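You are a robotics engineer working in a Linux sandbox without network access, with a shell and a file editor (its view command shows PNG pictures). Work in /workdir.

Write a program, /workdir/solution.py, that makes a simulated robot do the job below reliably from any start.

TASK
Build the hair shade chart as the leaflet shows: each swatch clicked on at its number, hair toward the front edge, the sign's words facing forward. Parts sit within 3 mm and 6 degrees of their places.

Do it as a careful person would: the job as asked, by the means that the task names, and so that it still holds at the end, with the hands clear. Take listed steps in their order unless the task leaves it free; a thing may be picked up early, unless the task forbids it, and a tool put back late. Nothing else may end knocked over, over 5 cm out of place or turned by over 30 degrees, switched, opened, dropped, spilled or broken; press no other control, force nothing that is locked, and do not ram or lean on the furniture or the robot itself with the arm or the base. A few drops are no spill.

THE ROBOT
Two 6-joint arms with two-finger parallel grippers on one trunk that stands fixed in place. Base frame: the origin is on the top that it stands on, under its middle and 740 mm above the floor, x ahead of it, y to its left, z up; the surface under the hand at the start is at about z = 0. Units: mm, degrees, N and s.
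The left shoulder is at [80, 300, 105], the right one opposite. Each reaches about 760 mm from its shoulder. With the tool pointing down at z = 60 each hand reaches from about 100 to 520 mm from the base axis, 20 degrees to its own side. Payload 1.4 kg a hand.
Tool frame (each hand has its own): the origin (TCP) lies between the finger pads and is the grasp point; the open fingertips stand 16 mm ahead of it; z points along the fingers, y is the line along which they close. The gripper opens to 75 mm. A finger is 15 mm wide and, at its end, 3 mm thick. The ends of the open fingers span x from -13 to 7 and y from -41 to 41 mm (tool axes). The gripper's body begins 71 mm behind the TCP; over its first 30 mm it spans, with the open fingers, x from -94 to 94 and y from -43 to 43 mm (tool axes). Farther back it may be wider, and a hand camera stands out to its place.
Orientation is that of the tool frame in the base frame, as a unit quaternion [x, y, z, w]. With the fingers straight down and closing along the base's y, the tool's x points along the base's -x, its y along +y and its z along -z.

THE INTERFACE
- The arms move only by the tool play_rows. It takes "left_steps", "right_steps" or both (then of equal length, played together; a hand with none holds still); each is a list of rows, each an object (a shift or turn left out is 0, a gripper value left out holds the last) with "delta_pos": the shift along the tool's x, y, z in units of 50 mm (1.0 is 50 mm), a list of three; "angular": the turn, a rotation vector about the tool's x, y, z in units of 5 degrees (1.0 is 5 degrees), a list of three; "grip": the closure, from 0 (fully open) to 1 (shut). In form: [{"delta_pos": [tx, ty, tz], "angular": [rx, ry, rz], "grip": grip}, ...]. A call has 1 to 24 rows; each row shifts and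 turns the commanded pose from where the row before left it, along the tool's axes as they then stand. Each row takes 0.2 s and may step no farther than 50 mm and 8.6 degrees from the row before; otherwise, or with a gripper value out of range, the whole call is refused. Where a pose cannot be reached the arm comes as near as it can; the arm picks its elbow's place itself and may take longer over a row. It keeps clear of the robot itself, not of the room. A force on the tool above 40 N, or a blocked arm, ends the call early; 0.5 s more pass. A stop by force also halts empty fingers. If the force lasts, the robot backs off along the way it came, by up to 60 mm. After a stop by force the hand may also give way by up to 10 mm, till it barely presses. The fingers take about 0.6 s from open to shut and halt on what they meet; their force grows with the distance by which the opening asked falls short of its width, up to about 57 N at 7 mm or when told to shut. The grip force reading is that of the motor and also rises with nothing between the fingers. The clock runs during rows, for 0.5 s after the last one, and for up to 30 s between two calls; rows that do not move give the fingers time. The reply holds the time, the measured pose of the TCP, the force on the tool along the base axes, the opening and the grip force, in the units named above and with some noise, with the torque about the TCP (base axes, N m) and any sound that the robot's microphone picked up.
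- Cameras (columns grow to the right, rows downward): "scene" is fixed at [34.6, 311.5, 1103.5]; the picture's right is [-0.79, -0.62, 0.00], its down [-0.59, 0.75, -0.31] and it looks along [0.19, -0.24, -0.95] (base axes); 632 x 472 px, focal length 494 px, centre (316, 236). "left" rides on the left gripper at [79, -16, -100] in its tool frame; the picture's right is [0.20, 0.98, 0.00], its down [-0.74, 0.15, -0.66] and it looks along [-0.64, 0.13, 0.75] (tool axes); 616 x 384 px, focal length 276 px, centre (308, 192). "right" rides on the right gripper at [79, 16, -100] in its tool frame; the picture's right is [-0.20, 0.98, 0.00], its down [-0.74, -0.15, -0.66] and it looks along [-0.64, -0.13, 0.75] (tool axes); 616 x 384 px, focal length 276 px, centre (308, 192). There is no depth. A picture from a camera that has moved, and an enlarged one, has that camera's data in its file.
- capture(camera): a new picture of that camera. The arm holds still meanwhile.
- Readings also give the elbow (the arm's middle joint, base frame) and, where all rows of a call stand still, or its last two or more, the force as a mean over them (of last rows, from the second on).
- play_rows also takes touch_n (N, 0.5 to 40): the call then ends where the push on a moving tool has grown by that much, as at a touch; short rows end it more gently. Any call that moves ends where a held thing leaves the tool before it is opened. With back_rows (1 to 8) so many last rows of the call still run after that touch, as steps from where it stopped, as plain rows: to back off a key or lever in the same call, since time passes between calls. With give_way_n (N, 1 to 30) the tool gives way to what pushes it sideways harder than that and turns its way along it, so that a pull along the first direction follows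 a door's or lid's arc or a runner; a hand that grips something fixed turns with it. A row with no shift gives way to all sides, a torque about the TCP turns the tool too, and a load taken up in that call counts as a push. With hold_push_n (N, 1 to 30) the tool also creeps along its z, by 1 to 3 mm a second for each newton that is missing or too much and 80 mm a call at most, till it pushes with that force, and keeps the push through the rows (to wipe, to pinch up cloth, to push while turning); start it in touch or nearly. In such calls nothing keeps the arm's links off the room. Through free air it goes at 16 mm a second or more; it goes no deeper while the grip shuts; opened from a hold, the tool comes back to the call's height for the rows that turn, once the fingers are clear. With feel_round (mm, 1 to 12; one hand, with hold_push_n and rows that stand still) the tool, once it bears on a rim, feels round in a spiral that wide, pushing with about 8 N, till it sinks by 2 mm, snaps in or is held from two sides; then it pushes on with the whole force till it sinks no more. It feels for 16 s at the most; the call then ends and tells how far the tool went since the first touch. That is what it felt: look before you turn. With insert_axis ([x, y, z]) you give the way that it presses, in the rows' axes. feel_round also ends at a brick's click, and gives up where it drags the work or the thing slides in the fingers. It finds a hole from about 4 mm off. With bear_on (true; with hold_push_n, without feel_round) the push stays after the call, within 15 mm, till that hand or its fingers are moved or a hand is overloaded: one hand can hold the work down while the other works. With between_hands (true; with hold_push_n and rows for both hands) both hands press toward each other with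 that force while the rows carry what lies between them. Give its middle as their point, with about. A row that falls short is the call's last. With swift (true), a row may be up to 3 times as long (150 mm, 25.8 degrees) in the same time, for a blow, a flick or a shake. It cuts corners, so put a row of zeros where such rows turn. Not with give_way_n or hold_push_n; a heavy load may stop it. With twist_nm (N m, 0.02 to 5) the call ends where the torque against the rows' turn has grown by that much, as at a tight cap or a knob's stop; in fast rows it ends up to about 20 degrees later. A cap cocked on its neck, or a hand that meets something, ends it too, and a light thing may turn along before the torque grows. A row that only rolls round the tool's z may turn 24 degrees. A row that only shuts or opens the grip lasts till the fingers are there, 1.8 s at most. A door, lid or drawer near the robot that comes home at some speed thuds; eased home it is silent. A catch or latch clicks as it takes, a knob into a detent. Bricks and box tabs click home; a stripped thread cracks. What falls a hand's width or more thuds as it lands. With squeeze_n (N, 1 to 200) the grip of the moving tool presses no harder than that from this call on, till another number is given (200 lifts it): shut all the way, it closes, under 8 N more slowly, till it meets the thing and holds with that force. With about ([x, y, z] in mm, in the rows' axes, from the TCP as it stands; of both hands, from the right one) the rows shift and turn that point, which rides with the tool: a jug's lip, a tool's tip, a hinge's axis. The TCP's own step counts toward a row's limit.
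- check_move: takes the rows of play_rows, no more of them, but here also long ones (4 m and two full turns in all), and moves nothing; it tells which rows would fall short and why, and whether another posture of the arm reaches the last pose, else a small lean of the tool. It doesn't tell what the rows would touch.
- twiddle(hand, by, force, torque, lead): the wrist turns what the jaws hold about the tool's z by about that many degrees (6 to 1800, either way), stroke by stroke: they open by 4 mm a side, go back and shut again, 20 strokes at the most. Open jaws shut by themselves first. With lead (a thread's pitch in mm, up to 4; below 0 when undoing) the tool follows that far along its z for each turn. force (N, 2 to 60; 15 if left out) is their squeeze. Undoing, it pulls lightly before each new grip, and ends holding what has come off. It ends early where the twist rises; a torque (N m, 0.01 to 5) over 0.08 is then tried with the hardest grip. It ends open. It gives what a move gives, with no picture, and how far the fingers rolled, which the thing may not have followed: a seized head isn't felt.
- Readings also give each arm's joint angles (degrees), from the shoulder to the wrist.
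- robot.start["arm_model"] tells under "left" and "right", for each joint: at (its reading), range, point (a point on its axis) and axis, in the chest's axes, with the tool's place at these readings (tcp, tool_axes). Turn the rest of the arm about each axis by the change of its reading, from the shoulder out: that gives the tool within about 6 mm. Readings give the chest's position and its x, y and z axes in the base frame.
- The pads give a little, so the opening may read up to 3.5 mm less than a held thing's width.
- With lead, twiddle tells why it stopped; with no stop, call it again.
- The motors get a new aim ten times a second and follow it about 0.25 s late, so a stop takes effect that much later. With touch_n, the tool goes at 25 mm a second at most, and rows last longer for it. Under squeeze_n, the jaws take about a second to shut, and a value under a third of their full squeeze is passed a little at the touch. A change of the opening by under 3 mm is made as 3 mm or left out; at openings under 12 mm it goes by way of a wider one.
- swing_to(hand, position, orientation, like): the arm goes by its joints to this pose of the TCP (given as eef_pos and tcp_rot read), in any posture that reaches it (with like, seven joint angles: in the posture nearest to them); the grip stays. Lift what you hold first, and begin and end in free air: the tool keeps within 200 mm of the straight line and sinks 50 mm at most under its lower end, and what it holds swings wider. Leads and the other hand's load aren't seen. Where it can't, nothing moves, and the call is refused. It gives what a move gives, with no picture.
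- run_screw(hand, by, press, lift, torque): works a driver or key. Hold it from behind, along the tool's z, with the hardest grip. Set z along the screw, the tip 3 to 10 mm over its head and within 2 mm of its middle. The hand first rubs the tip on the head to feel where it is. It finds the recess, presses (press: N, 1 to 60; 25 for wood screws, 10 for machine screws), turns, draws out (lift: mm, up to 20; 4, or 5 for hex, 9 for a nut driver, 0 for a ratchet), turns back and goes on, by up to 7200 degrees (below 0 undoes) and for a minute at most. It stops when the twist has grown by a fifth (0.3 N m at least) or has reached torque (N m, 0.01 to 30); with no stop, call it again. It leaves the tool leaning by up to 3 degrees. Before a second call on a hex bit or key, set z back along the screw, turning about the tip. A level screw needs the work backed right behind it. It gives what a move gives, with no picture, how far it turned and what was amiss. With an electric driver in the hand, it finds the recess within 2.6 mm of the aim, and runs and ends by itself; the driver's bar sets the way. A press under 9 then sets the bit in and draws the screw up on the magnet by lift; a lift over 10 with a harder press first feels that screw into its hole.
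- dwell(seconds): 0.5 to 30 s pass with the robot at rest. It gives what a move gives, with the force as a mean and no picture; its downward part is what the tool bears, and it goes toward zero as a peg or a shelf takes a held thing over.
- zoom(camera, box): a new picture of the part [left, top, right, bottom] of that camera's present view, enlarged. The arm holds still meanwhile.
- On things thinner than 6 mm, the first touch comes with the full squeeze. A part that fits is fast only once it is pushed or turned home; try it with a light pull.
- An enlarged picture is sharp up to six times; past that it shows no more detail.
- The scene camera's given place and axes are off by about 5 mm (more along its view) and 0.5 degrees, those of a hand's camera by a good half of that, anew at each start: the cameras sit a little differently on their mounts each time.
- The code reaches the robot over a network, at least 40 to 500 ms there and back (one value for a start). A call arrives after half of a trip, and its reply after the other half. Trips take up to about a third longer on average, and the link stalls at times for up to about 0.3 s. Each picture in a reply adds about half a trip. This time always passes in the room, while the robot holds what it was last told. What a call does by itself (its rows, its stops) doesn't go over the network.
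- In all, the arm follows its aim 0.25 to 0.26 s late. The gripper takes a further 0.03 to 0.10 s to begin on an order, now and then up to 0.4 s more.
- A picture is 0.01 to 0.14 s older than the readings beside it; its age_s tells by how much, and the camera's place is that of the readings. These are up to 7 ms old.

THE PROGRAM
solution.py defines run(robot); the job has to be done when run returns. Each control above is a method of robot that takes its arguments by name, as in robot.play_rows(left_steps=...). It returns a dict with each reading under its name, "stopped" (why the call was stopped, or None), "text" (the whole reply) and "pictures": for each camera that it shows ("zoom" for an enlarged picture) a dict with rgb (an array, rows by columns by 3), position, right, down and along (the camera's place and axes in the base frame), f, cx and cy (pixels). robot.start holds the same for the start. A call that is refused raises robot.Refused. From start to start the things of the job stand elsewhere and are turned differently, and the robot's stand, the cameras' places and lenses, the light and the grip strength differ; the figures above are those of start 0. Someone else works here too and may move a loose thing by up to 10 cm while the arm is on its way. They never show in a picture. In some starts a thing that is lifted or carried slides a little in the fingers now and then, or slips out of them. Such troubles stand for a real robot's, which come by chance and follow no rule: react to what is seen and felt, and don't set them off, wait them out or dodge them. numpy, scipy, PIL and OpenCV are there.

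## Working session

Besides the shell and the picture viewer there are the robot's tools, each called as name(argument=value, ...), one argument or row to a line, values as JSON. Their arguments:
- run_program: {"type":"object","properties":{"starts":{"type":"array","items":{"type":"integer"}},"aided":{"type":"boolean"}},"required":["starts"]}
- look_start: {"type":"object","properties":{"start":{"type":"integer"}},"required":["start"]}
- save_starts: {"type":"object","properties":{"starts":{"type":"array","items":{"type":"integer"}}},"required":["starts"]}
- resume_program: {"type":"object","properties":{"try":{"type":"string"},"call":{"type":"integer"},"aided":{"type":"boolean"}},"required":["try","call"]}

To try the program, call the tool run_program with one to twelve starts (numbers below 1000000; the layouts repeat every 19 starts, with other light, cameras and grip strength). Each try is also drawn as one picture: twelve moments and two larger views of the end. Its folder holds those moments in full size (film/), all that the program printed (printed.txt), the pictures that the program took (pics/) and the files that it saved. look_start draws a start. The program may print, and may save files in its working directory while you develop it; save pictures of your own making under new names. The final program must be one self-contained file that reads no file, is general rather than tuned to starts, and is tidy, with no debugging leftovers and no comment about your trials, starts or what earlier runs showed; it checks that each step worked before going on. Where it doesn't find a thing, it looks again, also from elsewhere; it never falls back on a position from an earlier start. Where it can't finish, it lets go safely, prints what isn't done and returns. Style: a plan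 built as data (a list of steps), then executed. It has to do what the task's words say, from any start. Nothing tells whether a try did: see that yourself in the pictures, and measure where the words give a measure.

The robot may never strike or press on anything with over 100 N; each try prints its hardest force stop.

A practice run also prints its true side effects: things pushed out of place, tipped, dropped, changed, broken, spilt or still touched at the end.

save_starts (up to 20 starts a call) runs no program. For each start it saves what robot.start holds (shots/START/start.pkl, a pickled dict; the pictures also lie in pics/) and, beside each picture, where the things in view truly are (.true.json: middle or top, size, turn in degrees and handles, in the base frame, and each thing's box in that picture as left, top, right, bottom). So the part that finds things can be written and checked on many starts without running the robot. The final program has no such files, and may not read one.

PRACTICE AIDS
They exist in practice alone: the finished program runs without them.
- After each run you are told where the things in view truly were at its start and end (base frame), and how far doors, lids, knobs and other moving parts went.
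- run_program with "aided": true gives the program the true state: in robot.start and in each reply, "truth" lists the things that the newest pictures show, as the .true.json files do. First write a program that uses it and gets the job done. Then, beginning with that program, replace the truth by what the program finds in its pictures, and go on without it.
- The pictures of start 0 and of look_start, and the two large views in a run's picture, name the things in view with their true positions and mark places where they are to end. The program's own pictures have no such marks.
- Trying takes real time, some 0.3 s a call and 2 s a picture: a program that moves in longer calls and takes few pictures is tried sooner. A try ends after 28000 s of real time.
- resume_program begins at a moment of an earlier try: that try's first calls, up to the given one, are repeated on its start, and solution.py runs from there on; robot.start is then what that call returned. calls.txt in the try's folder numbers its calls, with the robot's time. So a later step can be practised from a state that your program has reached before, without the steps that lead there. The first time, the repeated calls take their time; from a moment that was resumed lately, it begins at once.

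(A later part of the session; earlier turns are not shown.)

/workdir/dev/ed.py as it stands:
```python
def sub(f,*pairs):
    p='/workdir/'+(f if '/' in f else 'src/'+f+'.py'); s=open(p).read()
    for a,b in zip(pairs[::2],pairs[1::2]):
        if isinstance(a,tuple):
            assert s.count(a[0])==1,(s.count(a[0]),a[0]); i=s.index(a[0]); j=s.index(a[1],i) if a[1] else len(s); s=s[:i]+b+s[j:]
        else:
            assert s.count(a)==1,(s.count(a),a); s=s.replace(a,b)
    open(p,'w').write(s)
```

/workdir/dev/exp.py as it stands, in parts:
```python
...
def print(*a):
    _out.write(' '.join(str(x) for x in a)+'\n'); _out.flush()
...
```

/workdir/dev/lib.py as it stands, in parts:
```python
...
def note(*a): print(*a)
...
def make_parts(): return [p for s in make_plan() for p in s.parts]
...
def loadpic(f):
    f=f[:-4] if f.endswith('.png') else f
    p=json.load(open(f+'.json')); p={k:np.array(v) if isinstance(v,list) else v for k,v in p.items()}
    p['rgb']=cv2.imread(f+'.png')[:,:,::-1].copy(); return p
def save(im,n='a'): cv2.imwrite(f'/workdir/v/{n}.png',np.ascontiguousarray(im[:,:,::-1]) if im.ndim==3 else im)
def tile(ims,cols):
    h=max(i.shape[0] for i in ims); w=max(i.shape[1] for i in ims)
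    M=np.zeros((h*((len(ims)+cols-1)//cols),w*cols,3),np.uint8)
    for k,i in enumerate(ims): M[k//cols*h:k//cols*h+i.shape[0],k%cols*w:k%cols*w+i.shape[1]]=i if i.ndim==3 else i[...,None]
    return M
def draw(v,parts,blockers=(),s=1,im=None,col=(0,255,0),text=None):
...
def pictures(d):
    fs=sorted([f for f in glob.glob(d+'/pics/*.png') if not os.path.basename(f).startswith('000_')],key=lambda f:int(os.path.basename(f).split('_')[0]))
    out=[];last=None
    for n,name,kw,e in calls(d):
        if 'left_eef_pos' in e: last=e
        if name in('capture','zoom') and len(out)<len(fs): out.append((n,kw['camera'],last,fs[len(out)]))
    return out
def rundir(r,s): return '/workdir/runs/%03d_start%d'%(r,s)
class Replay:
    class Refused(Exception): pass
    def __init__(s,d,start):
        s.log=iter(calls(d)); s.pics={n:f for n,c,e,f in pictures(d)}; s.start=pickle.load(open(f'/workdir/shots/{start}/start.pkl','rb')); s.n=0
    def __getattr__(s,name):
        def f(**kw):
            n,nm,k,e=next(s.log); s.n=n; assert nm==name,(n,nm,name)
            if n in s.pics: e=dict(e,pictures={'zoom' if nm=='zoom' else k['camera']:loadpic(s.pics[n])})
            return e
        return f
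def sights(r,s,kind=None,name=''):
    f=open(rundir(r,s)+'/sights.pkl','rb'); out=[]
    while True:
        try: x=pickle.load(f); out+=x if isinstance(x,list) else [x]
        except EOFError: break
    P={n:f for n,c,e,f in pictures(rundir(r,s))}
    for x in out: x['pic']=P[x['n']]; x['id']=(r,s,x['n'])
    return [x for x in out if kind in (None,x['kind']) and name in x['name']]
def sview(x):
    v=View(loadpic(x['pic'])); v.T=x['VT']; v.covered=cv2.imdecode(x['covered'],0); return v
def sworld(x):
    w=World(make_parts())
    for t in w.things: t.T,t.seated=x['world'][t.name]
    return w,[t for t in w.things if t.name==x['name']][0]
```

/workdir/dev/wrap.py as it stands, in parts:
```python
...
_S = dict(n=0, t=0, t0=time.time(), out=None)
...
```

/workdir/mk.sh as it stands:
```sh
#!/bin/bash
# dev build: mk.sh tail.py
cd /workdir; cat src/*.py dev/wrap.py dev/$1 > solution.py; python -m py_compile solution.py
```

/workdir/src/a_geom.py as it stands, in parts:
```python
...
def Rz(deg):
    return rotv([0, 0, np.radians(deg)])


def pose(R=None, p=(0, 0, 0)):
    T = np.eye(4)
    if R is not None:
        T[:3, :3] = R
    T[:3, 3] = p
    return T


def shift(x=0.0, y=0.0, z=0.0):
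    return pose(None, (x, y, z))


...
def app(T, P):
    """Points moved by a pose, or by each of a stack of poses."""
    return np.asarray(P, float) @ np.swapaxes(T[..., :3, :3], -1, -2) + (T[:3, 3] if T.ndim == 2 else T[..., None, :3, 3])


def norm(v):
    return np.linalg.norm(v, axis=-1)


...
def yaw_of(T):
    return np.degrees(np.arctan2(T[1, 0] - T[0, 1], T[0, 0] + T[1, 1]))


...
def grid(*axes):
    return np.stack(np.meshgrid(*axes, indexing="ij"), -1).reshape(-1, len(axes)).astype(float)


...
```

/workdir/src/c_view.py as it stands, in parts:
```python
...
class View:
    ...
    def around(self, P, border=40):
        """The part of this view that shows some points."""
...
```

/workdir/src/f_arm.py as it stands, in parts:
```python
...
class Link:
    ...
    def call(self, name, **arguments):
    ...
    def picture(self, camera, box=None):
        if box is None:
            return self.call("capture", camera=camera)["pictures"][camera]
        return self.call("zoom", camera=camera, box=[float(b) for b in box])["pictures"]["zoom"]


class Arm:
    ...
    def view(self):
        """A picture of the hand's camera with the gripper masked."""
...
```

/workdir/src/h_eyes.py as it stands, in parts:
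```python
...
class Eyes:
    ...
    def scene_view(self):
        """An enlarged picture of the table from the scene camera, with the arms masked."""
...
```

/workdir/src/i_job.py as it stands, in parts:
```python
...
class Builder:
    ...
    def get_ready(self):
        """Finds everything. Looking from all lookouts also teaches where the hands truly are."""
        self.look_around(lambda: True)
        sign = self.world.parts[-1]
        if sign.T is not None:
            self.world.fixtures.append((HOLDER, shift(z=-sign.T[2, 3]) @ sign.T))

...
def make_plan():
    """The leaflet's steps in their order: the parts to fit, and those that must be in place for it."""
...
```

save_starts(
  starts=[58,59,60,61,62,63,64,65,66,67,68,69,70,71,72,73,74,75,76,77],
)

```text
shots/58: start.pkl, pics/000_scene.true.json, pics/000_right.true.json, pics/000_left.true.json
shots/59: start.pkl, pics/000_scene.true.json, pics/000_right.true.json, pics/000_left.true.json
shots/60: start.pkl, pics/000_scene.true.json, pics/000_right.true.json, pics/000_left.true.json
shots/61: start.pkl, pics/000_scene.true.json, pics/000_right.true.json, pics/000_left.true.json
shots/62: start.pkl, pics/000_scene.true.json, pics/000_right.true.json, pics/000_left.true.json
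shots/63: start.pkl, pics/000_scene.true.json, pics/000_right.true.json, pics/000_left.true.json
shots/64: start.pkl, pics/000_scene.true.json, pics/000_right.true.json, pics/000_left.true.json
shots/65: start.pkl, pics/000_scene.true.json, pics/000_right.true.json, pics/000_left.true.json
shots/66: start.pkl, pics/000_scene.true.json, pics/000_right.true.json, pics/000_left.true.json
shots/67: start.pkl, pics/000_scene.true.json, pics/000_right.true.json, pics/000_left.true.json
shots/68: start.pkl, pics/000_scene.true.json, pics/000_right.true.json, pics/000_left.true.json
shots/69: start.pkl, pics/000_scene.true.json, pics/000_right.true.json, pics/000_left.true.json
shots/70: start.pkl, pics/000_scene.true.json, pics/000_right.true.json, pics/000_left.true.json
shots/71: start.pkl, pics/000_scene.true.json, pics/000_right.true.json, pics/000_left.true.json
shots/72: start.pkl, pics/000_scene.true.json, pics/000_right.true.json, pics/000_left.true.json
shots/73: start.pkl, pics/000_scene.true.json, pics/000_right.true.json, pics/000_left.true.json
shots/74: start.pkl, pics/000_scene.true.json, pics/000_right.true.json, pics/000_left.true.json
shots/75: start.pkl, pics/000_scene.true.json, pics/000_right.true.json, pics/000_left.true.json
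shots/76: start.pkl, pics/000_scene.true.json, pics/000_right.true.json, pics/000_left.true.json
shots/77: start.pkl, pics/000_scene.true.json, pics/000_right.true.json, pics/000_left.true.json
```

save_starts(
  starts=[1001,2002,3003,4004,5005,6006,7007,8008,9009,10010,110011,220022,330033,440044,550055,660066,770077,880088,990099,123456],
)

```text
shots/1001: start.pkl, pics/000_scene.true.json, pics/000_right.true.json, pics/000_left.true.json
shots/2002: start.pkl, pics/000_scene.true.json, pics/000_right.true.json, pics/000_left.true.json
shots/3003: start.pkl, pics/000_scene.true.json, pics/000_right.true.json, pics/000_left.true.json
shots/4004: start.pkl, pics/000_scene.true.json, pics/000_right.true.json, pics/000_left.true.json
shots/5005: start.pkl, pics/000_scene.true.json, pics/000_right.true.json, pics/000_left.true.json
shots/6006: start.pkl, pics/000_scene.true.json, pics/000_right.true.json, pics/000_left.true.json
shots/7007: start.pkl, pics/000_scene.true.json, pics/000_right.true.json, pics/000_left.true.json
shots/8008: start.pkl, pics/000_scene.true.json, pics/000_right.true.json, pics/000_left.true.json
shots/9009: start.pkl, pics/000_scene.true.json, pics/000_right.true.json, pics/000_left.true.json
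shots/10010: start.pkl, pics/000_scene.true.json, pics/000_right.true.json, pics/000_left.true.json
shots/110011: start.pkl, pics/000_scene.true.json, pics/000_right.true.json, pics/000_left.true.json
shots/220022: start.pkl, pics/000_scene.true.json, pics/000_right.true.json, pics/000_left.true.json
shots/330033: start.pkl, pics/000_scene.true.json, pics/000_right.true.json, pics/000_left.true.json
shots/440044: start.pkl, pics/000_scene.true.json, pics/000_right.true.json, pics/000_left.true.json
shots/550055: start.pkl, pics/000_scene.true.json, pics/000_right.true.json, pics/000_left.true.json
shots/660066: start.pkl, pics/000_scene.true.json, pics/000_right.true.json, pics/000_left.true.json
shots/770077: start.pkl, pics/000_scene.true.json, pics/000_right.true.json, pics/000_left.true.json
shots/880088: start.pkl, pics/000_scene.true.json, pics/000_right.true.json, pics/000_left.true.json
shots/990099: start.pkl, pics/000_scene.true.json, pics/000_right.true.json, pics/000_left.true.json
shots/123456: start.pkl, pics/000_scene.true.json, pics/000_right.true.json, pics/000_left.true.json
```

```bash
cd /workdir; python - <<'E'
import json,glob,numpy as np,os
np.set_printoptions(precision=2,suppress=True,linewidth=200)
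rows=[]
for d in sorted(os.listdir('shots'),key=int):
    p=json.load(open(f'shots/{d}/pics/000_scene.json'))
    rows.append((int(d),np.array(p['position']),np.array(p['along']),p['f'],p['cx'],p['cy']))
n=0
for r in sorted(rows,key=lambda r:r[1][2]):
    if np.linalg.norm(r[1]-[35,311,1103])<160: n+=1; continue
    print(r[0],r[0]%19,np.round(r[1]),r[2],round(r[3]),r[4],r[5])
print(n,len(rows))
print([r[0] for r in rows if np.linalg.norm(r[1]-[35,311,1103])<160])
E
```

```text
20 1 [ 124. -810.  337.] [ 0.18  0.95 -0.27] 516 316.0 236.0
330033 3 [-465. -978.  508.] [ 0.61  0.73 -0.29] 648 316.0 236.0
110011 1 [-583.  907.  869.] [ 0.62 -0.56 -0.56] 648 316.0 236.0
550055 5 [-247. -880.  920.] [ 0.42  0.67 -0.61] 648 316.0 236.0
12 12 [-84. 492. 986.] [ 0.31 -0.42 -0.85] 483 316.0 236.0
23 4 [ -23. -895.  997.] [ 0.25  0.67 -0.7 ] 648 316.0 236.0
440044 4 [ -24. -879. 1015.] [ 0.25  0.66 -0.71] 648 316.0 236.0
27 8 [-314. -864. 1017.] [ 0.45  0.59 -0.67] 648 316.0 236.0
51 13 [  38.   60. 1126.] [ 0.16 -0.12 -0.98] 543 316.0 236.0
13 13 [  42.   56. 1127.] [ 0.16 -0.12 -0.98] 546 316.0 236.0
2002 7 [  23.   98. 1128.] [ 0.24 -0.09 -0.97] 566 316.0 236.0
990099 9 [  -0.  128. 1128.] [ 0.22 -0.06 -0.97] 566 316.0 236.0
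123456 13 [  61.   88. 1128.] [ 0.17 -0.12 -0.98] 556 316.0 236.0
9009 3 [  24.  135. 1132.] [ 0.25 -0.09 -0.97] 525 316.0 236.0
8008 9 [  22.  102. 1133.] [ 0.18 -0.02 -0.98] 608 316.0 236.0
70 13 [  90.   91. 1133.] [ 0.13 -0.12 -0.98] 517 316.0 236.0
34 15 [   7.  127. 1134.] [ 0.24 -0.14 -0.96] 544 316.0 236.0
770077 7 [  66.  132. 1134.] [ 0.17 -0.12 -0.98] 544 316.0 236.0
3 3 [  39.  145. 1135.] [ 0.22 -0.1  -0.97] 522 316.0 236.0
58 1 [  59.  131. 1142.] [ 0.2  -0.02 -0.98] 574 316.0 236.0
6006 2 [  83.  -66. 1142.] [ 0.11  0.08 -0.99] 477 316.0 236.0
46 8 [  49.  -61. 1154.] [ 0.15  0.1  -0.98] 468 316.0 236.0
33 14 [  56.   91. 1162.] [ 0.18 -0.1  -0.98] 561 316.0 236.0
71 14 [  63.  102. 1163.] [ 0.16 -0.11 -0.98] 564 316.0 236.0
10 10 [  41.   59. 1201.] [ 0.18  0.01 -0.98] 648 316.0 236.0
60 3 [ -493. -1045.  1255.] [ 0.46  0.59 -0.66] 648 316.0 236.0
69 12 [ -281. -1189.  1289.] [ 0.32  0.65 -0.69] 648 316.0 236.0
56 18 [-115.  405. 1378.] [ 0.25 -0.27 -0.93] 648 316.0 236.0
37 18 [ -92.  403. 1385.] [ 0.23 -0.26 -0.94] 648 316.0 236.0
2 2 [-446. -965. 1386.] [ 0.43  0.54 -0.72] 648 316.0 236.0
68 11 [-115.  406. 1387.] [ 0.24 -0.27 -0.93] 648 316.0 236.0
1 1 [-235.  326. 1403.] [ 0.4  -0.13 -0.91] 648 316.0 236.0
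77 1 [-171.  409. 1413.] [ 0.35 -0.18 -0.92] 648 316.0 236.0
26 7 [-164.  289. 1414.] [ 0.3  -0.2  -0.93] 648 316.0 236.0
16 16 [-514. -949. 1419.] [ 0.46  0.51 -0.73] 648 316.0 236.0
49 11 [-100.  288. 1421.] [ 0.25 -0.19 -0.95] 648 316.0 236.0
220022 2 [ -282. -1009.  1434.] [ 0.35  0.57 -0.75] 648 316.0 236.0
40 2 [ -80.  342. 1440.] [ 0.22 -0.22 -0.95] 648 316.0 236.0
3003 1 [-148.  240. 1445.] [ 0.33 -0.1  -0.94] 648 316.0 236.0
47 9 [-154.  222. 1445.] [ 0.27 -0.11 -0.96] 648 316.0 236.0
4004 14 [-120.  279. 1452.] [ 0.26 -0.2  -0.95] 648 316.0 236.0
63 6 [ -70.  231. 1457.] [ 0.26 -0.12 -0.96] 648 316.0 236.0
52 14 [-107.  255. 1461.] [ 0.25 -0.18 -0.95] 648 316.0 236.0
14 14 [ -93.  245. 1467.] [ 0.24 -0.18 -0.95] 648 316.0 236.0
48 10 [-138.  275. 1498.] [ 0.29 -0.16 -0.94] 648 316.0 236.0
53 98
[0, 4, 5, 6, 7, 8, 9, 11, 15, 17, 18, 19, 21, 22, 24, 25, 28, 29, 30, 31, 32, 35, 36, 38, 39, 41, 42, 43, 44, 45, 50, 53, 54, 55, 57, 59, 61, 62, 64, 65, 66, 67, 72, 73, 74, 75, 76, 1001, 5005, 7007, 10010, 660066, 880088]
```

```bash
cd /workdir; cat > dev/x3.py <<'E'
def run(robot):
    _S['robot']=robot
    try:
        plan=make_plan(); b=Builder(robot,[p for s in plan for p in s.parts]); b.plan=plan
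        globals()['stitch']=lambda whole,tiles,scale: whole
        b.eyes.survey=b.eyes.scene_view; b.eyes.look=lambda arm: arm.view(); b.world.missing=lambda: []
        b.get_ready()
    except Exception: note(traceback.format_exc())
    raise SystemError
E
./mk.sh x3.py
```

```text
(no output)
```

run_program(
  starts=[20,23,330033,110011,550055,69,48,6006,8008,37,33,36],
)

```text
start 20: the program crashed; ended at 45 s after 30 calls; force stops 0; side effects: none; picture: runs/016_start20/film.png
truly, at the start (base frame, mm): chart base middle [339.0, 110.0, 15.0], turned -87.0 degrees; sign post middle [536.0, -249.0, 9.0], turned -89.0 degrees; sign post middle [435.0, -304.0, 41.0], turned 99.0 degrees; chart sign middle [466.0, -200.0, 37.0], turned -93.0 degrees; fashion shade strip middle [335.0, 430.0, 16.0], turned -90.0 degrees; natural shade strip middle [227.0, 430.0, 16.0], turned -90.0 degrees; warm shade strip middle [485.0, 483.0, 17.0], turned -101.0 degrees; hair swatch middle [292.0, -241.0, 14.0], turned -93.0 degrees; hair swatch middle [381.0, -193.0, 14.0], turned -93.0 degrees; hair swatch middle [212.0, -130.0, 14.0], turned -93.0 degrees; hair swatch middle [301.0, -82.0, 14.0], turned -93.0 degrees; hair swatch middle [387.0, -87.0, 14.0], turned -93.0 degrees; hair swatch middle [206.0, -235.0, 14.0], turned -93.0 degrees; hair swatch middle [298.0, -135.0, 14.0], turned -93.0 degrees; hair swatch middle [295.0, -188.0, 14.0], turned -93.0 degrees; hair swatch middle [209.0, -183.0, 14.0], turned -93.0 degrees
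truly, at the end (base frame, mm): chart base middle [339.0, 110.0, 15.0], turned -87.0 degrees; sign post middle [536.0, -249.0, 9.0], turned -89.0 degrees; sign post middle [435.0, -304.0, 41.0], turned 99.0 degrees; chart sign middle [466.0, -200.0, 37.0], turned -93.0 degrees; fashion shade strip middle [335.0, 430.0, 16.0], turned -90.0 degrees; natural shade strip middle [227.0, 430.0, 16.0], turned -90.0 degrees; warm shade strip middle [485.0, 483.0, 17.0], turned -101.0 degrees; hair swatch middle [292.0, -241.0, 14.0], turned -93.0 degrees; hair swatch middle [381.0, -193.0, 14.0], turned -93.0 degrees; hair swatch middle [212.0, -130.0, 14.0], turned -93.0 degrees; hair swatch middle [301.0, -82.0, 14.0], turned -93.0 degrees; hair swatch middle [387.0, -87.0, 14.0], turned -93.0 degrees; hair swatch middle [206.0, -235.0, 14.0], turned -93.0 degrees; hair swatch middle [298.0, -135.0, 14.0], turned -93.0 degrees; hair swatch middle [295.0, -188.0, 14.0], turned -93.0 degrees; hair swatch middle [209.0, -183.0, 14.0], turned -93.0 degrees
Traceback (most recent call last):
  File "solution.py", line 1811, in run
    raise SystemError
SystemError

start 23: the program crashed; ended at 50 s after 32 calls; force stops 0; side effects: none; picture: runs/016_start23/film.png
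truly, at the start (base frame, mm): chart base middle [345.0, 85.0, 15.0], turned -94.0 degrees; sign post middle [439.0, -223.0, 41.0], turned 103.0 degrees; sign post middle [331.0, -359.0, 41.0], turned 45.0 degrees; chart sign middle [470.0, -240.0, 37.0], turned -90.0 degrees; fashion shade strip middle [335.0, 380.0, 16.0], turned -90.0 degrees; natural shade strip middle [227.0, 380.0, 16.0], turned -90.0 degrees; warm shade strip middle [443.0, 380.0, 16.0], turned -90.0 degrees; hair swatch middle [299.0, -291.0, 14.0], turned -90.0 degrees; hair swatch middle [385.0, -238.0, 14.0], turned -90.0 degrees; hair swatch middle [213.0, -185.0, 14.0], turned -90.0 degrees; hair swatch middle [299.0, -132.0, 14.0], turned -90.0 degrees; hair swatch middle [385.0, -132.0, 14.0], turned -90.0 degrees; hair swatch middle [213.0, -291.0, 14.0], turned -90.0 degrees; hair swatch middle [303.0, -196.0, 14.0], turned 96.0 degrees; hair swatch middle [299.0, -238.0, 14.0], turned -90.0 degrees; hair swatch middle [213.0, -238.0, 14.0], turned -90.0 degrees
truly, at the end (base frame, mm): chart base middle [345.0, 85.0, 15.0], turned -94.0 degrees; sign post middle [439.0, -223.0, 41.0], turned 103.0 degrees; sign post middle [331.0, -359.0, 41.0], turned 45.0 degrees; chart sign middle [470.0, -240.0, 37.0], turned -90.0 degrees; fashion shade strip middle [335.0, 380.0, 16.0], turned -90.0 degrees; natural shade strip middle [227.0, 380.0, 16.0], turned -90.0 degrees; hair swatch middle [299.0, -291.0, 14.0], turned -90.0 degrees; hair swatch middle [385.0, -238.0, 14.0], turned -90.0 degrees; hair swatch middle [213.0, -185.0, 14.0], turned -90.0 degrees; hair swatch middle [299.0, -132.0, 14.0], turned -90.0 degrees; hair swatch middle [385.0, -132.0, 14.0], turned -90.0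 degrees; hair swatch middle [213.0, -291.0, 14.0], turned -90.0 degrees; hair swatch middle [303.0, -196.0, 14.0], turned 96.0 degrees; hair swatch middle [299.0, -238.0, 14.0], turned -90.0 degrees; hair swatch middle [213.0, -238.0, 14.0], turned -90.0 degrees; hair swatch middle [385.0, -291.0, 14.0], turned -90.0 degrees
Traceback (most recent call last):
  File "solution.py", line 1811, in run
    raise SystemError
SystemError

start 330033: the program crashed; ended at 50 s after 30 calls; force stops 0; side effects: none; picture: runs/016_start330033/film.png
truly, at the start (base frame, mm): chart base middle [341.0, 93.0, 15.0], turned -91.0 degrees; sign post middle [378.0, -404.0, 35.0], turned 65.0 degrees; sign post middle [431.0, -414.0, 35.0], turned 96.0 degrees; chart sign middle [470.0, -240.0, 37.0], turned -90.0 degrees; fashion shade strip middle [335.0, 380.0, 16.0], turned -90.0 degrees; natural shade strip middle [227.0, 380.0, 16.0], turned -90.0 degrees; warm shade strip middle [517.0, 445.0, 15.0], turned 120.0 degrees; hair swatch middle [299.0, -291.0, 14.0], turned -90.0 degrees; hair swatch middle [385.0, -238.0, 14.0], turned -90.0 degrees; hair swatch middle [299.0, -132.0, 14.0], turned -90.0 degrees; hair swatch middle [385.0, -132.0, 14.0], turned -90.0 degrees; hair swatch middle [213.0, -291.0, 14.0], turned -90.0 degrees; hair swatch middle [299.0, -185.0, 14.0], turned -90.0 degrees; hair swatch middle [299.0, -238.0, 14.0], turned -90.0 degrees; hair swatch middle [213.0, -238.0, 14.0], turned -90.0 degrees; hair swatch middle [385.0, -291.0, 14.0], turned -90.0 degrees
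truly, at the end (base frame, mm): chart base middle [341.0, 93.0, 15.0], turned -91.0 degrees; sign post middle [378.0, -404.0, 35.0], turned 65.0 degrees; sign post middle [431.0, -414.0, 35.0], turned 96.0 degrees; chart sign middle [470.0, -240.0, 37.0], turned -90.0 degrees; fashion shade strip middle [335.0, 380.0, 16.0], turned -90.0 degrees; natural shade strip middle [227.0, 380.0, 16.0], turned -90.0 degrees; warm shade strip middle [517.0, 445.0, 15.0], turned 120.0 degrees; hair swatch middle [299.0, -291.0, 14.0], turned -90.0 degrees; hair swatch middle [385.0, -238.0, 14.0], turned -90.0 degrees; hair swatch middle [213.0, -185.0, 14.0], turned -90.0 degrees; hair swatch middle [299.0, -132.0, 14.0], turned -90.0 degrees; hair swatch middle [385.0, -132.0, 14.0], turned -90.0 degrees; hair swatch middle [213.0, -291.0, 14.0], turned -90.0 degrees; hair swatch middle [299.0, -185.0, 14.0], turned -90.0 degrees; hair swatch middle [299.0, -238.0, 14.0], turned -90.0 degrees; hair swatch middle [213.0, -238.0, 14.0], turned -90.0 degrees
Traceback (most recent call last):
  File "solution.py", line 1811, in run
    raise SystemError
SystemError

start 110011: the program crashed; ended at 53 s after 32 calls; force stops 0; side effects: none; picture: runs/016_start110011/film.png
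truly, at the start (base frame, mm): chart base middle [339.0, 110.0, 15.0], turned -87.0 degrees; sign post middle [536.0, -249.0, 9.0], turned -89.0 degrees; sign post middle [435.0, -304.0, 41.0], turned 99.0 degrees; chart sign middle [466.0, -200.0, 37.0], turned -93.0 degrees; fashion shade strip middle [335.0, 430.0, 16.0], turned -90.0 degrees; natural shade strip middle [227.0, 430.0, 16.0], turned -90.0 degrees; warm shade strip middle [485.0, 483.0, 17.0], turned -101.0 degrees; hair swatch middle [292.0, -241.0, 14.0], turned -93.0 degrees; hair swatch middle [381.0, -193.0, 14.0], turned -93.0 degrees; hair swatch middle [212.0, -130.0, 14.0], turned -93.0 degrees; hair swatch middle [301.0, -82.0, 14.0], turned -93.0 degrees; hair swatch middle [387.0, -87.0, 14.0], turned -93.0 degrees; hair swatch middle [206.0, -235.0, 14.0], turned -93.0 degrees; hair swatch middle [298.0, -135.0, 14.0], turned -93.0 degrees; hair swatch middle [295.0, -188.0, 14.0], turned -93.0 degrees; hair swatch middle [209.0, -183.0, 14.0], turned -93.0 degrees
truly, at the end (base frame, mm): chart base middle [339.0, 110.0, 15.0], turned -87.0 degrees; sign post middle [435.0, -304.0, 41.0], turned 99.0 degrees; chart sign middle [466.0, -200.0, 37.0], turned -93.0 degrees; fashion shade strip middle [335.0, 430.0, 16.0], turned -90.0 degrees; natural shade strip middle [227.0, 430.0, 16.0], turned -90.0 degrees; warm shade strip middle [485.0, 483.0, 17.0], turned -101.0 degrees; hair swatch middle [292.0, -241.0, 14.0], turned -93.0 degrees; hair swatch middle [381.0, -193.0, 14.0], turned -93.0 degrees; hair swatch middle [212.0, -130.0, 14.0], turned -93.0 degrees; hair swatch middle [301.0, -82.0, 14.0], turned -93.0 degrees; hair swatch middle [387.0, -87.0, 14.0], turned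 -93.0 degrees; hair swatch middle [206.0, -235.0, 14.0], turned -93.0 degrees; hair swatch middle [298.0, -135.0, 14.0], turned -93.0 degrees; hair swatch middle [295.0, -188.0, 14.0], turned -93.0 degrees; hair swatch middle [209.0, -183.0, 14.0], turned -93.0 degrees; hair swatch middle [378.0, -246.0, 14.0], turned -93.0 degrees
Traceback (most recent call last):
  File "solution.py", line 1811, in run
    raise SystemError
SystemError

start 550055: the program crashed; ended at 46 s after 32 calls; force stops 0; side effects: none; picture: runs/016_start550055/film.png
truly, at the start (base frame, mm): chart base middle [341.0, 60.0, 15.0], turned -91.0 degrees; sign post middle [439.0, -156.0, 41.0], turned 57.0 degrees; sign post middle [437.0, -364.0, 41.0], turned 176.0 degrees; chart sign middle [470.0, -240.0, 37.0], turned -90.0 degrees; fashion shade strip middle [339.0, 383.0, 16.0], turned -91.0 degrees; natural shade strip middle [231.0, 386.0, 16.0], turned -91.0 degrees; warm shade strip middle [447.0, 461.0, 16.0], turned 95.0 degrees; hair swatch middle [299.0, -291.0, 14.0], turned -90.0 degrees; hair swatch middle [385.0, -238.0, 14.0], turned -90.0 degrees; hair swatch middle [213.0, -185.0, 14.0], turned -90.0 degrees; hair swatch middle [299.0, -132.0, 14.0], turned -90.0 degrees; hair swatch middle [385.0, -132.0, 14.0], turned -90.0 degrees; hair swatch middle [213.0, -291.0, 14.0], turned -90.0 degrees; hair swatch middle [299.0, -185.0, 14.0], turned -90.0 degrees; hair swatch middle [299.0, -238.0, 14.0], turned -90.0 degrees; hair swatch middle [213.0, -238.0, 14.0], turned -90.0 degrees
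truly, at the end (base frame, mm): chart base middle [341.0, 60.0, 15.0], turned -91.0 degrees; sign post middle [439.0, -156.0, 41.0], turned 57.0 degrees; sign post middle [437.0, -364.0, 41.0], turned 176.0 degrees; chart sign middle [470.0, -240.0, 37.0], turned -90.0 degrees; fashion shade strip middle [339.0, 383.0, 16.0], turned -91.0 degrees; natural shade strip middle [231.0, 386.0, 16.0], turned -91.0 degrees; warm shade strip middle [447.0, 461.0, 16.0], turned 95.0 degrees; hair swatch middle [299.0, -291.0, 14.0], turned -90.0 degrees; hair swatch middle [385.0, -238.0, 14.0], turned -90.0 degrees; hair swatch middle [213.0, -185.0, 14.0], turned -90.0 degrees; hair swatch middle [299.0, -132.0, 14.0], turned -90.0 degrees; hair swatch middle [385.0, -132.0, 14.0], turned -90.0 degrees; hair swatch middle [213.0, -291.0, 14.0], turned -90.0 degrees; hair swatch middle [299.0, -185.0, 14.0], turned -90.0 degrees; hair swatch middle [299.0, -238.0, 14.0], turned -90.0 degrees; hair swatch middle [213.0, -238.0, 14.0], turned -90.0 degrees
Traceback (most recent call last):
  File "solution.py", line 1811, in run
    raise SystemError
SystemError

start 69: the program crashed; ended at 45 s after 30 calls; force stops 0; side effects: none; picture: runs/016_start69/film.png
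truly, at the start (base frame, mm): chart base middle [336.0, 15.0, 15.0], turned -90.0 degrees; sign post middle [348.0, -393.0, 41.0], turned 92.0 degrees; sign post middle [305.0, -452.0, 35.0], turned -93.0 degrees; chart sign middle [470.0, -290.0, 37.0], turned -90.0 degrees; fashion shade strip middle [337.0, 359.0, 16.0], turned -89.0 degrees; natural shade strip middle [229.0, 357.0, 16.0], turned -89.0 degrees; warm shade strip middle [513.0, 404.0, 15.0], turned 71.0 degrees; hair swatch middle [299.0, -341.0, 14.0], turned -90.0 degrees; hair swatch middle [385.0, -288.0, 14.0], turned -90.0 degrees; hair swatch middle [213.0, -235.0, 14.0], turned -90.0 degrees; hair swatch middle [299.0, -182.0, 14.0], turned -90.0 degrees; hair swatch middle [413.0, -193.0, 14.0], turned 82.0 degrees; hair swatch middle [213.0, -341.0, 14.0], turned -90.0 degrees; hair swatch middle [299.0, -235.0, 14.0], turned -90.0 degrees; hair swatch middle [299.0, -288.0, 14.0], turned -90.0 degrees; hair swatch middle [195.0, -294.0, 14.0], turned -75.0 degrees
truly, at the end (base frame, mm): chart base middle [336.0, 15.0, 15.0], turned -90.0 degrees; sign post middle [348.0, -393.0, 41.0], turned 92.0 degrees; sign post middle [305.0, -452.0, 35.0], turned -93.0 degrees; chart sign middle [470.0, -290.0, 37.0], turned -90.0 degrees; fashion shade strip middle [337.0, 359.0, 16.0], turned -89.0 degrees; natural shade strip middle [229.0, 357.0, 16.0], turned -89.0 degrees; hair swatch middle [299.0, -341.0, 14.0], turned -90.0 degrees; hair swatch middle [385.0, -288.0, 14.0], turned -90.0 degrees; hair swatch middle [213.0, -235.0, 14.0], turned -90.0 degrees; hair swatch middle [299.0, -182.0, 14.0], turned -90.0 degrees; hair swatch middle [413.0, -193.0, 14.0], turned 82.0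 degrees; hair swatch middle [213.0, -341.0, 14.0], turned -90.0 degrees; hair swatch middle [299.0, -235.0, 14.0], turned -90.0 degrees; hair swatch middle [299.0, -288.0, 14.0], turned -90.0 degrees; hair swatch middle [195.0, -294.0, 14.0], turned -75.0 degrees; hair swatch middle [385.0, -341.0, 14.0], turned -90.0 degrees
Traceback (most recent call last):
  File "solution.py", line 1811, in run
    raise SystemError
SystemError

start 48: the program crashed; ended at 52 s after 32 calls; force stops 0; side effects: none; picture: runs/016_start48/film.png
truly, at the start (base frame, mm): chart base middle [355.0, 52.0, 15.0], turned -90.0 degrees; sign post middle [480.0, -422.0, 9.0], turned -138.0 degrees; sign post middle [297.0, -339.0, 41.0], turned -136.0 degrees; chart sign middle [470.0, -240.0, 37.0], turned -90.0 degrees; fashion shade strip middle [336.0, 373.0, 16.0], turned -90.0 degrees; natural shade strip middle [228.0, 373.0, 16.0], turned -90.0 degrees; warm shade strip middle [471.0, 428.0, 16.0], turned -85.0 degrees; hair swatch middle [299.0, -291.0, 14.0], turned -90.0 degrees; hair swatch middle [385.0, -238.0, 14.0], turned -90.0 degrees; hair swatch middle [213.0, -185.0, 14.0], turned -90.0 degrees; hair swatch middle [299.0, -132.0, 14.0], turned -90.0 degrees; hair swatch middle [385.0, -132.0, 14.0], turned -90.0 degrees; hair swatch middle [213.0, -291.0, 14.0], turned -90.0 degrees; hair swatch middle [299.0, -185.0, 14.0], turned -90.0 degrees; hair swatch middle [299.0, -238.0, 14.0], turned -90.0 degrees; hair swatch middle [213.0, -238.0, 14.0], turned -90.0 degrees
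truly, at the end (base frame, mm): chart base middle [355.0, 52.0, 15.0], turned -90.0 degrees; sign post middle [480.0, -422.0, 9.0], turned -138.0 degrees; sign post middle [297.0, -339.0, 41.0], turned -136.0 degrees; chart sign middle [470.0, -240.0, 37.0], turned -90.0 degrees; fashion shade strip middle [336.0, 373.0, 16.0], turned -90.0 degrees; natural shade strip middle [228.0, 373.0, 16.0], turned -90.0 degrees; warm shade strip middle [471.0, 428.0, 16.0], turned -85.0 degrees; hair swatch middle [299.0, -291.0, 14.0], turned -90.0 degrees; hair swatch middle [385.0, -238.0, 14.0], turned -90.0 degrees; hair swatch middle [213.0, -185.0, 14.0], turned -90.0 degrees; hair swatch middle [299.0, -132.0, 14.0], turned -90.0 degrees; hair swatch middle [385.0, -132.0, 14.0], turned -90.0 degrees; hair swatch middle [213.0, -291.0, 14.0], turned -90.0 degrees; hair swatch middle [299.0, -185.0, 14.0], turned -90.0 degrees; hair swatch middle [299.0, -238.0, 14.0], turned -90.0 degrees; hair swatch middle [213.0, -238.0, 14.0], turned -90.0 degrees
Traceback (most recent call last):
  File "solution.py", line 1811, in run
    raise SystemError
SystemError

start 6006: the program crashed; ended at 56 s after 32 calls; force stops 0; side effects: none; picture: runs/016_start6006/film.png
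truly, at the start (base frame, mm): chart base middle [330.0, 70.0, 15.0], turned -90.0 degrees; sign post middle [539.0, -335.0, 9.0], turned -57.0 degrees; sign post middle [330.0, -373.0, 41.0], turned 97.0 degrees; chart sign middle [470.0, -240.0, 37.0], turned -90.0 degrees; fashion shade strip middle [332.0, 336.0, 16.0], turned 95.0 degrees; natural shade strip middle [227.0, 380.0, 16.0], turned -90.0 degrees; warm shade strip middle [443.0, 380.0, 16.0], turned -90.0 degrees; hair swatch middle [299.0, -291.0, 14.0], turned -90.0 degrees; hair swatch middle [385.0, -238.0, 14.0], turned -90.0 degrees; hair swatch middle [213.0, -185.0, 14.0], turned -90.0 degrees; hair swatch middle [299.0, -132.0, 14.0], turned -90.0 degrees; hair swatch middle [385.0, -132.0, 14.0], turned -90.0 degrees; hair swatch middle [213.0, -291.0, 14.0], turned -90.0 degrees; hair swatch middle [299.0, -185.0, 14.0], turned -90.0 degrees; hair swatch middle [299.0, -238.0, 14.0], turned -90.0 degrees; hair swatch middle [213.0, -238.0, 14.0], turned -90.0 degrees
truly, at the end (base frame, mm): chart base middle [330.0, 70.0, 15.0], turned -90.0 degrees; sign post middle [539.0, -335.0, 9.0], turned -57.0 degrees; sign post middle [330.0, -373.0, 41.0], turned 97.0 degrees; chart sign middle [470.0, -240.0, 37.0], turned -90.0 degrees; fashion shade strip middle [332.0, 336.0, 16.0], turned 95.0 degrees; natural shade strip middle [227.0, 380.0, 16.0], turned -90.0 degrees; warm shade strip middle [443.0, 380.0, 16.0], turned -90.0 degrees; hair swatch middle [299.0, -291.0, 14.0], turned -90.0 degrees; hair swatch middle [385.0, -238.0, 14.0], turned -90.0 degrees; hair swatch middle [213.0, -185.0, 14.0], turned -90.0 degrees; hair swatch middle [299.0, -132.0, 14.0], turned -90.0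 degrees; hair swatch middle [385.0, -132.0, 14.0], turned -90.0 degrees; hair swatch middle [213.0, -291.0, 14.0], turned -90.0 degrees; hair swatch middle [299.0, -185.0, 14.0], turned -90.0 degrees; hair swatch middle [299.0, -238.0, 14.0], turned -90.0 degrees; hair swatch middle [213.0, -238.0, 14.0], turned -90.0 degrees
Traceback (most recent call last):
  File "solution.py", line 1811, in run
    raise SystemError
SystemError

start 8008: the program crashed; ended at 49 s after 35 calls; force stops 0; side effects: none; picture: runs/016_start8008/film.png
truly, at the start (base frame, mm): chart base middle [295.0, 102.0, 15.0], turned -91.0 degrees; sign post middle [392.0, -221.0, 41.0], turned 139.0 degrees; chart sign middle [420.0, -190.0, 37.0], turned -90.0 degrees; fashion shade strip middle [285.0, 430.0, 16.0], turned -90.0 degrees; natural shade strip middle [177.0, 430.0, 16.0], turned -90.0 degrees; warm shade strip middle [393.0, 430.0, 16.0], turned -90.0 degrees; hair swatch middle [240.0, -263.0, 14.0], turned -44.0 degrees; hair swatch middle [335.0, -188.0, 14.0], turned -90.0 degrees; hair swatch middle [163.0, -135.0, 14.0], turned -90.0 degrees; hair swatch middle [249.0, -82.0, 14.0], turned -90.0 degrees; hair swatch middle [343.0, -83.0, 14.0], turned -127.0 degrees; hair swatch middle [166.0, -242.0, 14.0], turned 67.0 degrees; hair swatch middle [249.0, -135.0, 14.0], turned -90.0 degrees; hair swatch middle [249.0, -188.0, 14.0], turned -90.0 degrees; hair swatch middle [163.0, -188.0, 14.0], turned -90.0 degrees; hair swatch middle [335.0, -241.0, 14.0], turned -90.0 degrees
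truly, at the end (base frame, mm): chart base middle [295.0, 102.0, 15.0], turned -91.0 degrees; sign post middle [392.0, -221.0, 41.0], turned 139.0 degrees; sign post middle [172.0, -356.0, 35.0], turned -62.0 degrees; chart sign middle [420.0, -190.0, 37.0], turned -90.0 degrees; fashion shade strip middle [285.0, 430.0, 16.0], turned -90.0 degrees; natural shade strip middle [177.0, 430.0, 16.0], turned -90.0 degrees; warm shade strip middle [393.0, 430.0, 16.0], turned -90.0 degrees; hair swatch middle [240.0, -263.0, 14.0], turned -44.0 degrees; hair swatch middle [335.0, -188.0, 14.0], turned -90.0 degrees; hair swatch middle [163.0, -135.0, 14.0], turned -90.0 degrees; hair swatch middle [249.0, -82.0, 14.0], turned -90.0 degrees; hair swatch middle [343.0, -83.0, 14.0], turned -127.0 degrees; hair swatch middle [166.0, -242.0, 14.0], turned 67.0 degrees; hair swatch middle [249.0, -135.0, 14.0], turned -90.0 degrees; hair swatch middle [249.0, -188.0, 14.0], turned -90.0 degrees; hair swatch middle [163.0, -188.0, 14.0], turned -90.0 degrees
Traceback (most recent call last):
  File "solution.py", line 1811, in run
    raise SystemError
SystemError

start 37: the program crashed; ended at 58 s after 33 calls; force stops 0; side effects: none; picture: runs/016_start37/film.png
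truly, at the start (base frame, mm): chart base middle [346.0, 69.0, 15.0], turned -89.0 degrees; sign post middle [435.0, -369.0, 41.0], turned 44.0 degrees; sign post middle [349.0, -328.0, 41.0], turned -82.0 degrees; chart sign middle [470.0, -240.0, 37.0], turned -90.0 degrees; fashion shade strip middle [335.0, 380.0, 16.0], turned -90.0 degrees; natural shade strip middle [227.0, 380.0, 16.0], turned -90.0 degrees; warm shade strip middle [443.0, 380.0, 16.0], turned -90.0 degrees; hair swatch middle [299.0, -291.0, 14.0], turned -90.0 degrees; hair swatch middle [385.0, -238.0, 14.0], turned -90.0 degrees; hair swatch middle [213.0, -185.0, 14.0], turned -90.0 degrees; hair swatch middle [299.0, -132.0, 14.0], turned -90.0 degrees; hair swatch middle [385.0, -132.0, 14.0], turned -90.0 degrees; hair swatch middle [213.0, -291.0, 14.0], turned -90.0 degrees; hair swatch middle [299.0, -185.0, 14.0], turned -90.0 degrees; hair swatch middle [299.0, -238.0, 14.0], turned -90.0 degrees; hair swatch middle [213.0, -238.0, 14.0], turned -90.0 degrees
truly, at the end (base frame, mm): chart base middle [346.0, 69.0, 15.0], turned -89.0 degrees; sign post middle [435.0, -369.0, 41.0], turned 44.0 degrees; sign post middle [349.0, -328.0, 41.0], turned -82.0 degrees; chart sign middle [470.0, -240.0, 37.0], turned -90.0 degrees; fashion shade strip middle [335.0, 380.0, 16.0], turned -90.0 degrees; natural shade strip middle [227.0, 380.0, 16.0], turned -90.0 degrees; warm shade strip middle [443.0, 380.0, 16.0], turned -90.0 degrees; hair swatch middle [299.0, -291.0, 14.0], turned -90.0 degrees; hair swatch middle [385.0, -238.0, 14.0], turned -90.0 degrees; hair swatch middle [213.0, -185.0, 14.0], turned -90.0 degrees; hair swatch middle [299.0, -132.0, 14.0], turned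 -90.0 degrees; hair swatch middle [385.0, -132.0, 14.0], turned -90.0 degrees; hair swatch middle [213.0, -291.0, 14.0], turned -90.0 degrees; hair swatch middle [299.0, -185.0, 14.0], turned -90.0 degrees; hair swatch middle [299.0, -238.0, 14.0], turned -90.0 degrees; hair swatch middle [213.0, -238.0, 14.0], turned -90.0 degrees
Traceback (most recent call last):
  File "solution.py", line 1811, in run
    raise SystemError
SystemError

start 33: the program crashed; ended at 51 s after 33 calls; force stops 0; side effects: none; picture: runs/016_start33/film.png
truly, at the start (base frame, mm): chart base middle [350.0, 13.0, 15.0], turned -92.0 degrees; sign post middle [216.0, -460.0, 35.0], turned 93.0 degrees; chart sign middle [470.0, -290.0, 37.0], turned -90.0 degrees; fashion shade strip middle [341.0, 362.0, 16.0], turned -90.0 degrees; natural shade strip middle [233.0, 363.0, 16.0], turned -90.0 degrees; warm shade strip middle [449.0, 362.0, 16.0], turned -90.0 degrees; hair swatch middle [299.0, -341.0, 14.0], turned -90.0 degrees; hair swatch middle [385.0, -288.0, 14.0], turned -90.0 degrees; hair swatch middle [213.0, -235.0, 14.0], turned -90.0 degrees; hair swatch middle [299.0, -182.0, 14.0], turned -90.0 degrees; hair swatch middle [385.0, -182.0, 14.0], turned -90.0 degrees; hair swatch middle [213.0, -341.0, 14.0], turned -90.0 degrees; hair swatch middle [310.0, -228.0, 14.0], turned 86.0 degrees; hair swatch middle [299.0, -288.0, 14.0], turned -90.0 degrees; hair swatch middle [213.0, -288.0, 14.0], turned -90.0 degrees; hair swatch middle [394.0, -352.0, 14.0], turned -75.0 degrees
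truly, at the end (base frame, mm): chart base middle [350.0, 13.0, 15.0], turned -92.0 degrees; sign post middle [216.0, -460.0, 35.0], turned 93.0 degrees; sign post middle [546.0, -407.0, 9.0], turned 69.0 degrees; chart sign middle [470.0, -290.0, 37.0], turned -90.0 degrees; fashion shade strip middle [341.0, 362.0, 16.0], turned -90.0 degrees; natural shade strip middle [233.0, 363.0, 16.0], turned -90.0 degrees; warm shade strip middle [449.0, 362.0, 16.0], turned -90.0 degrees; hair swatch middle [299.0, -341.0, 14.0], turned -90.0 degrees; hair swatch middle [385.0, -288.0, 14.0], turned -90.0 degrees; hair swatch middle [213.0, -235.0, 14.0], turned -90.0 degrees; hair swatch middle [299.0, -182.0, 14.0], turned -90.0 degrees; hair swatch middle [385.0, -182.0, 14.0], turned -90.0 degrees; hair swatch middle [213.0, -341.0, 14.0], turned -90.0 degrees; hair swatch middle [310.0, -228.0, 14.0], turned 86.0 degrees; hair swatch middle [299.0, -288.0, 14.0], turned -90.0 degrees; hair swatch middle [213.0, -288.0, 14.0], turned -90.0 degrees
Traceback (most recent call last):
  File "solution.py", line 1811, in run
    raise SystemError
SystemError

start 36: the program crashed; ended at 49 s after 33 calls; force stops 0; side effects: none; picture: runs/016_start36/film.png
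truly, at the start (base frame, mm): chart base middle [339.0, 67.0, 15.0], turned -94.0 degrees; sign post middle [530.0, -294.0, 9.0], turned -1.0 degrees; sign post middle [375.0, -428.0, 9.0], turned -104.0 degrees; chart sign middle [470.0, -240.0, 37.0], turned -90.0 degrees; fashion shade strip middle [335.0, 380.0, 16.0], turned -90.0 degrees; natural shade strip middle [227.0, 380.0, 16.0], turned -90.0 degrees; warm shade strip middle [443.0, 380.0, 16.0], turned -90.0 degrees; hair swatch middle [299.0, -291.0, 14.0], turned -90.0 degrees; hair swatch middle [385.0, -238.0, 14.0], turned -90.0 degrees; hair swatch middle [213.0, -185.0, 14.0], turned -90.0 degrees; hair swatch middle [299.0, -132.0, 14.0], turned -90.0 degrees; hair swatch middle [385.0, -132.0, 14.0], turned -90.0 degrees; hair swatch middle [213.0, -291.0, 14.0], turned -90.0 degrees; hair swatch middle [299.0, -185.0, 14.0], turned -90.0 degrees; hair swatch middle [297.0, -242.0, 14.0], turned 71.0 degrees; hair swatch middle [213.0, -238.0, 14.0], turned -90.0 degrees
truly, at the end (base frame, mm): chart base middle [339.0, 67.0, 15.0], turned -94.0 degrees; sign post middle [530.0, -294.0, 9.0], turned -1.0 degrees; sign post middle [375.0, -428.0, 9.0], turned -104.0 degrees; chart sign middle [470.0, -240.0, 37.0], turned -90.0 degrees; fashion shade strip middle [335.0, 380.0, 16.0], turned -90.0 degrees; natural shade strip middle [227.0, 380.0, 16.0], turned -90.0 degrees; warm shade strip middle [443.0, 380.0, 16.0], turned -90.0 degrees; hair swatch middle [299.0, -291.0, 14.0], turned -90.0 degrees; hair swatch middle [385.0, -238.0, 14.0], turned -90.0 degrees; hair swatch middle [213.0, -185.0, 14.0], turned -90.0 degrees; hair swatch middle [299.0, -132.0, 14.0], turned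 -90.0 degrees; hair swatch middle [385.0, -132.0, 14.0], turned -90.0 degrees; hair swatch middle [213.0, -291.0, 14.0], turned -90.0 degrees; hair swatch middle [299.0, -185.0, 14.0], turned -90.0 degrees; hair swatch middle [297.0, -242.0, 14.0], turned 71.0 degrees; hair swatch middle [213.0, -238.0, 14.0], turned -90.0 degrees
Traceback (most recent call last):
  File "solution.py", line 1811, in run
    raise SystemError
SystemError
```

```bash
cd /workdir/dev; python - <<'E'
exec(open('ed.py').read())
sub('dev/lib.py',("class Replay:","def sights("),'''class Replay:
    """Gives the recorded pictures in their order; a move sets the readings to those of the next picture."""
    class Refused(Exception): pass
    def __init__(s,d,start,after=0):
        s.pics=[p for p in pictures(d) if p[0]>after]; s.start=pickle.load(open(f'/workdir/shots/{start}/start.pkl','rb')); s.n=0
    def __getattr__(s,name):
        def f(**kw):
            if name not in('capture','zoom'): return s.pics[0][2] if s.pics else s.e
            s.n,c,s.e,file=s.pics.pop(0); assert c==kw['camera'],(s.n,c,kw)
            return dict(pictures={'zoom' if name=='zoom' else c:loadpic(file)})
        return f
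SURVEYS=[(16,s) for s in (20,330033,110011,23,550055,69,48,6006,8008,37,33,36)]+[(12,s) for s in (27,19,21,24,25,26)]+[(10,s) for s in (2,3,7,9)]
def alltruth(s):
    T={}
    for k in os.listdir('/workdir/shots'):
        if int(k)%19==s%19:
            for cam in ['scene','left','right']:
                for t in json.load(open(f'/workdir/shots/{k}/pics/000_{cam}.true.json'))['things']: T[(t['name'],tuple(np.round(np.array(t['centre'])/4)))]=t
    return list(T.values())
def errors(w,s):
    """rigid offset of the world from the truth, and each thing's remaining error"""
    tr=alltruth(s); ts=[t for t in [w.base]+w.parts if t.T is not None]
    C=np.array([app(t.T,(t.shape.lo+t.shape.hi)/2 if not isinstance(t,Swatch) else (-19.3,0,8.5)) for t in ts]); key=lambda t:type(t).__name__.lower() if not isinstance(t,Sign) else 'chart sign'
    cand=[np.array([x['centre'] for x in tr if key(t) in x['name']]) for t in ts]
    M=shift(*(cand[0][0]-C[0])[:2])
    for _ in range(3):
        D=np.array([c[norm(c-p).argmin()] for c,p in zip(cand,app(M,C))]); ok=norm(D-app(M,C))<25
        a,b=C[ok]-C[ok].mean(0),D[ok]-D[ok].mean(0); R=Rz(np.degrees(np.angle(((b[:,0]+1j*b[:,1])*(a[:,0]-1j*a[:,1])).sum())))
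        M=pose(R,(D[ok].mean(0)-R@C[ok].mean(0))*(1,1,0))
    return np.r_[(C[0]-app(M,C[0]))[:2],-yaw_of(M)],{t.name:e for t,e in zip(ts,app(M,C)-D)}
''')
E
cat > a.py <<'E'
exec(open('lib.py').read())
ims=[]
for r,s in SURVEYS[:3]+SURVEYS[5:6]:
    R=Replay(rundir(r,s),s); b=Builder(R,make_parts()); b.link.call('play_rows'); v=b.eyes.scene_view(); print(v.size)
    v=v.around(grid([130,580],[-480,560],[0,70]),0); ims.append(draw(v,[],s=950/v.size[0]))
save(tile(ims,2))
E
python a.py
```

```text
[1542  917]
[1754  916]
[1769 1145]
[1291 1198]
```

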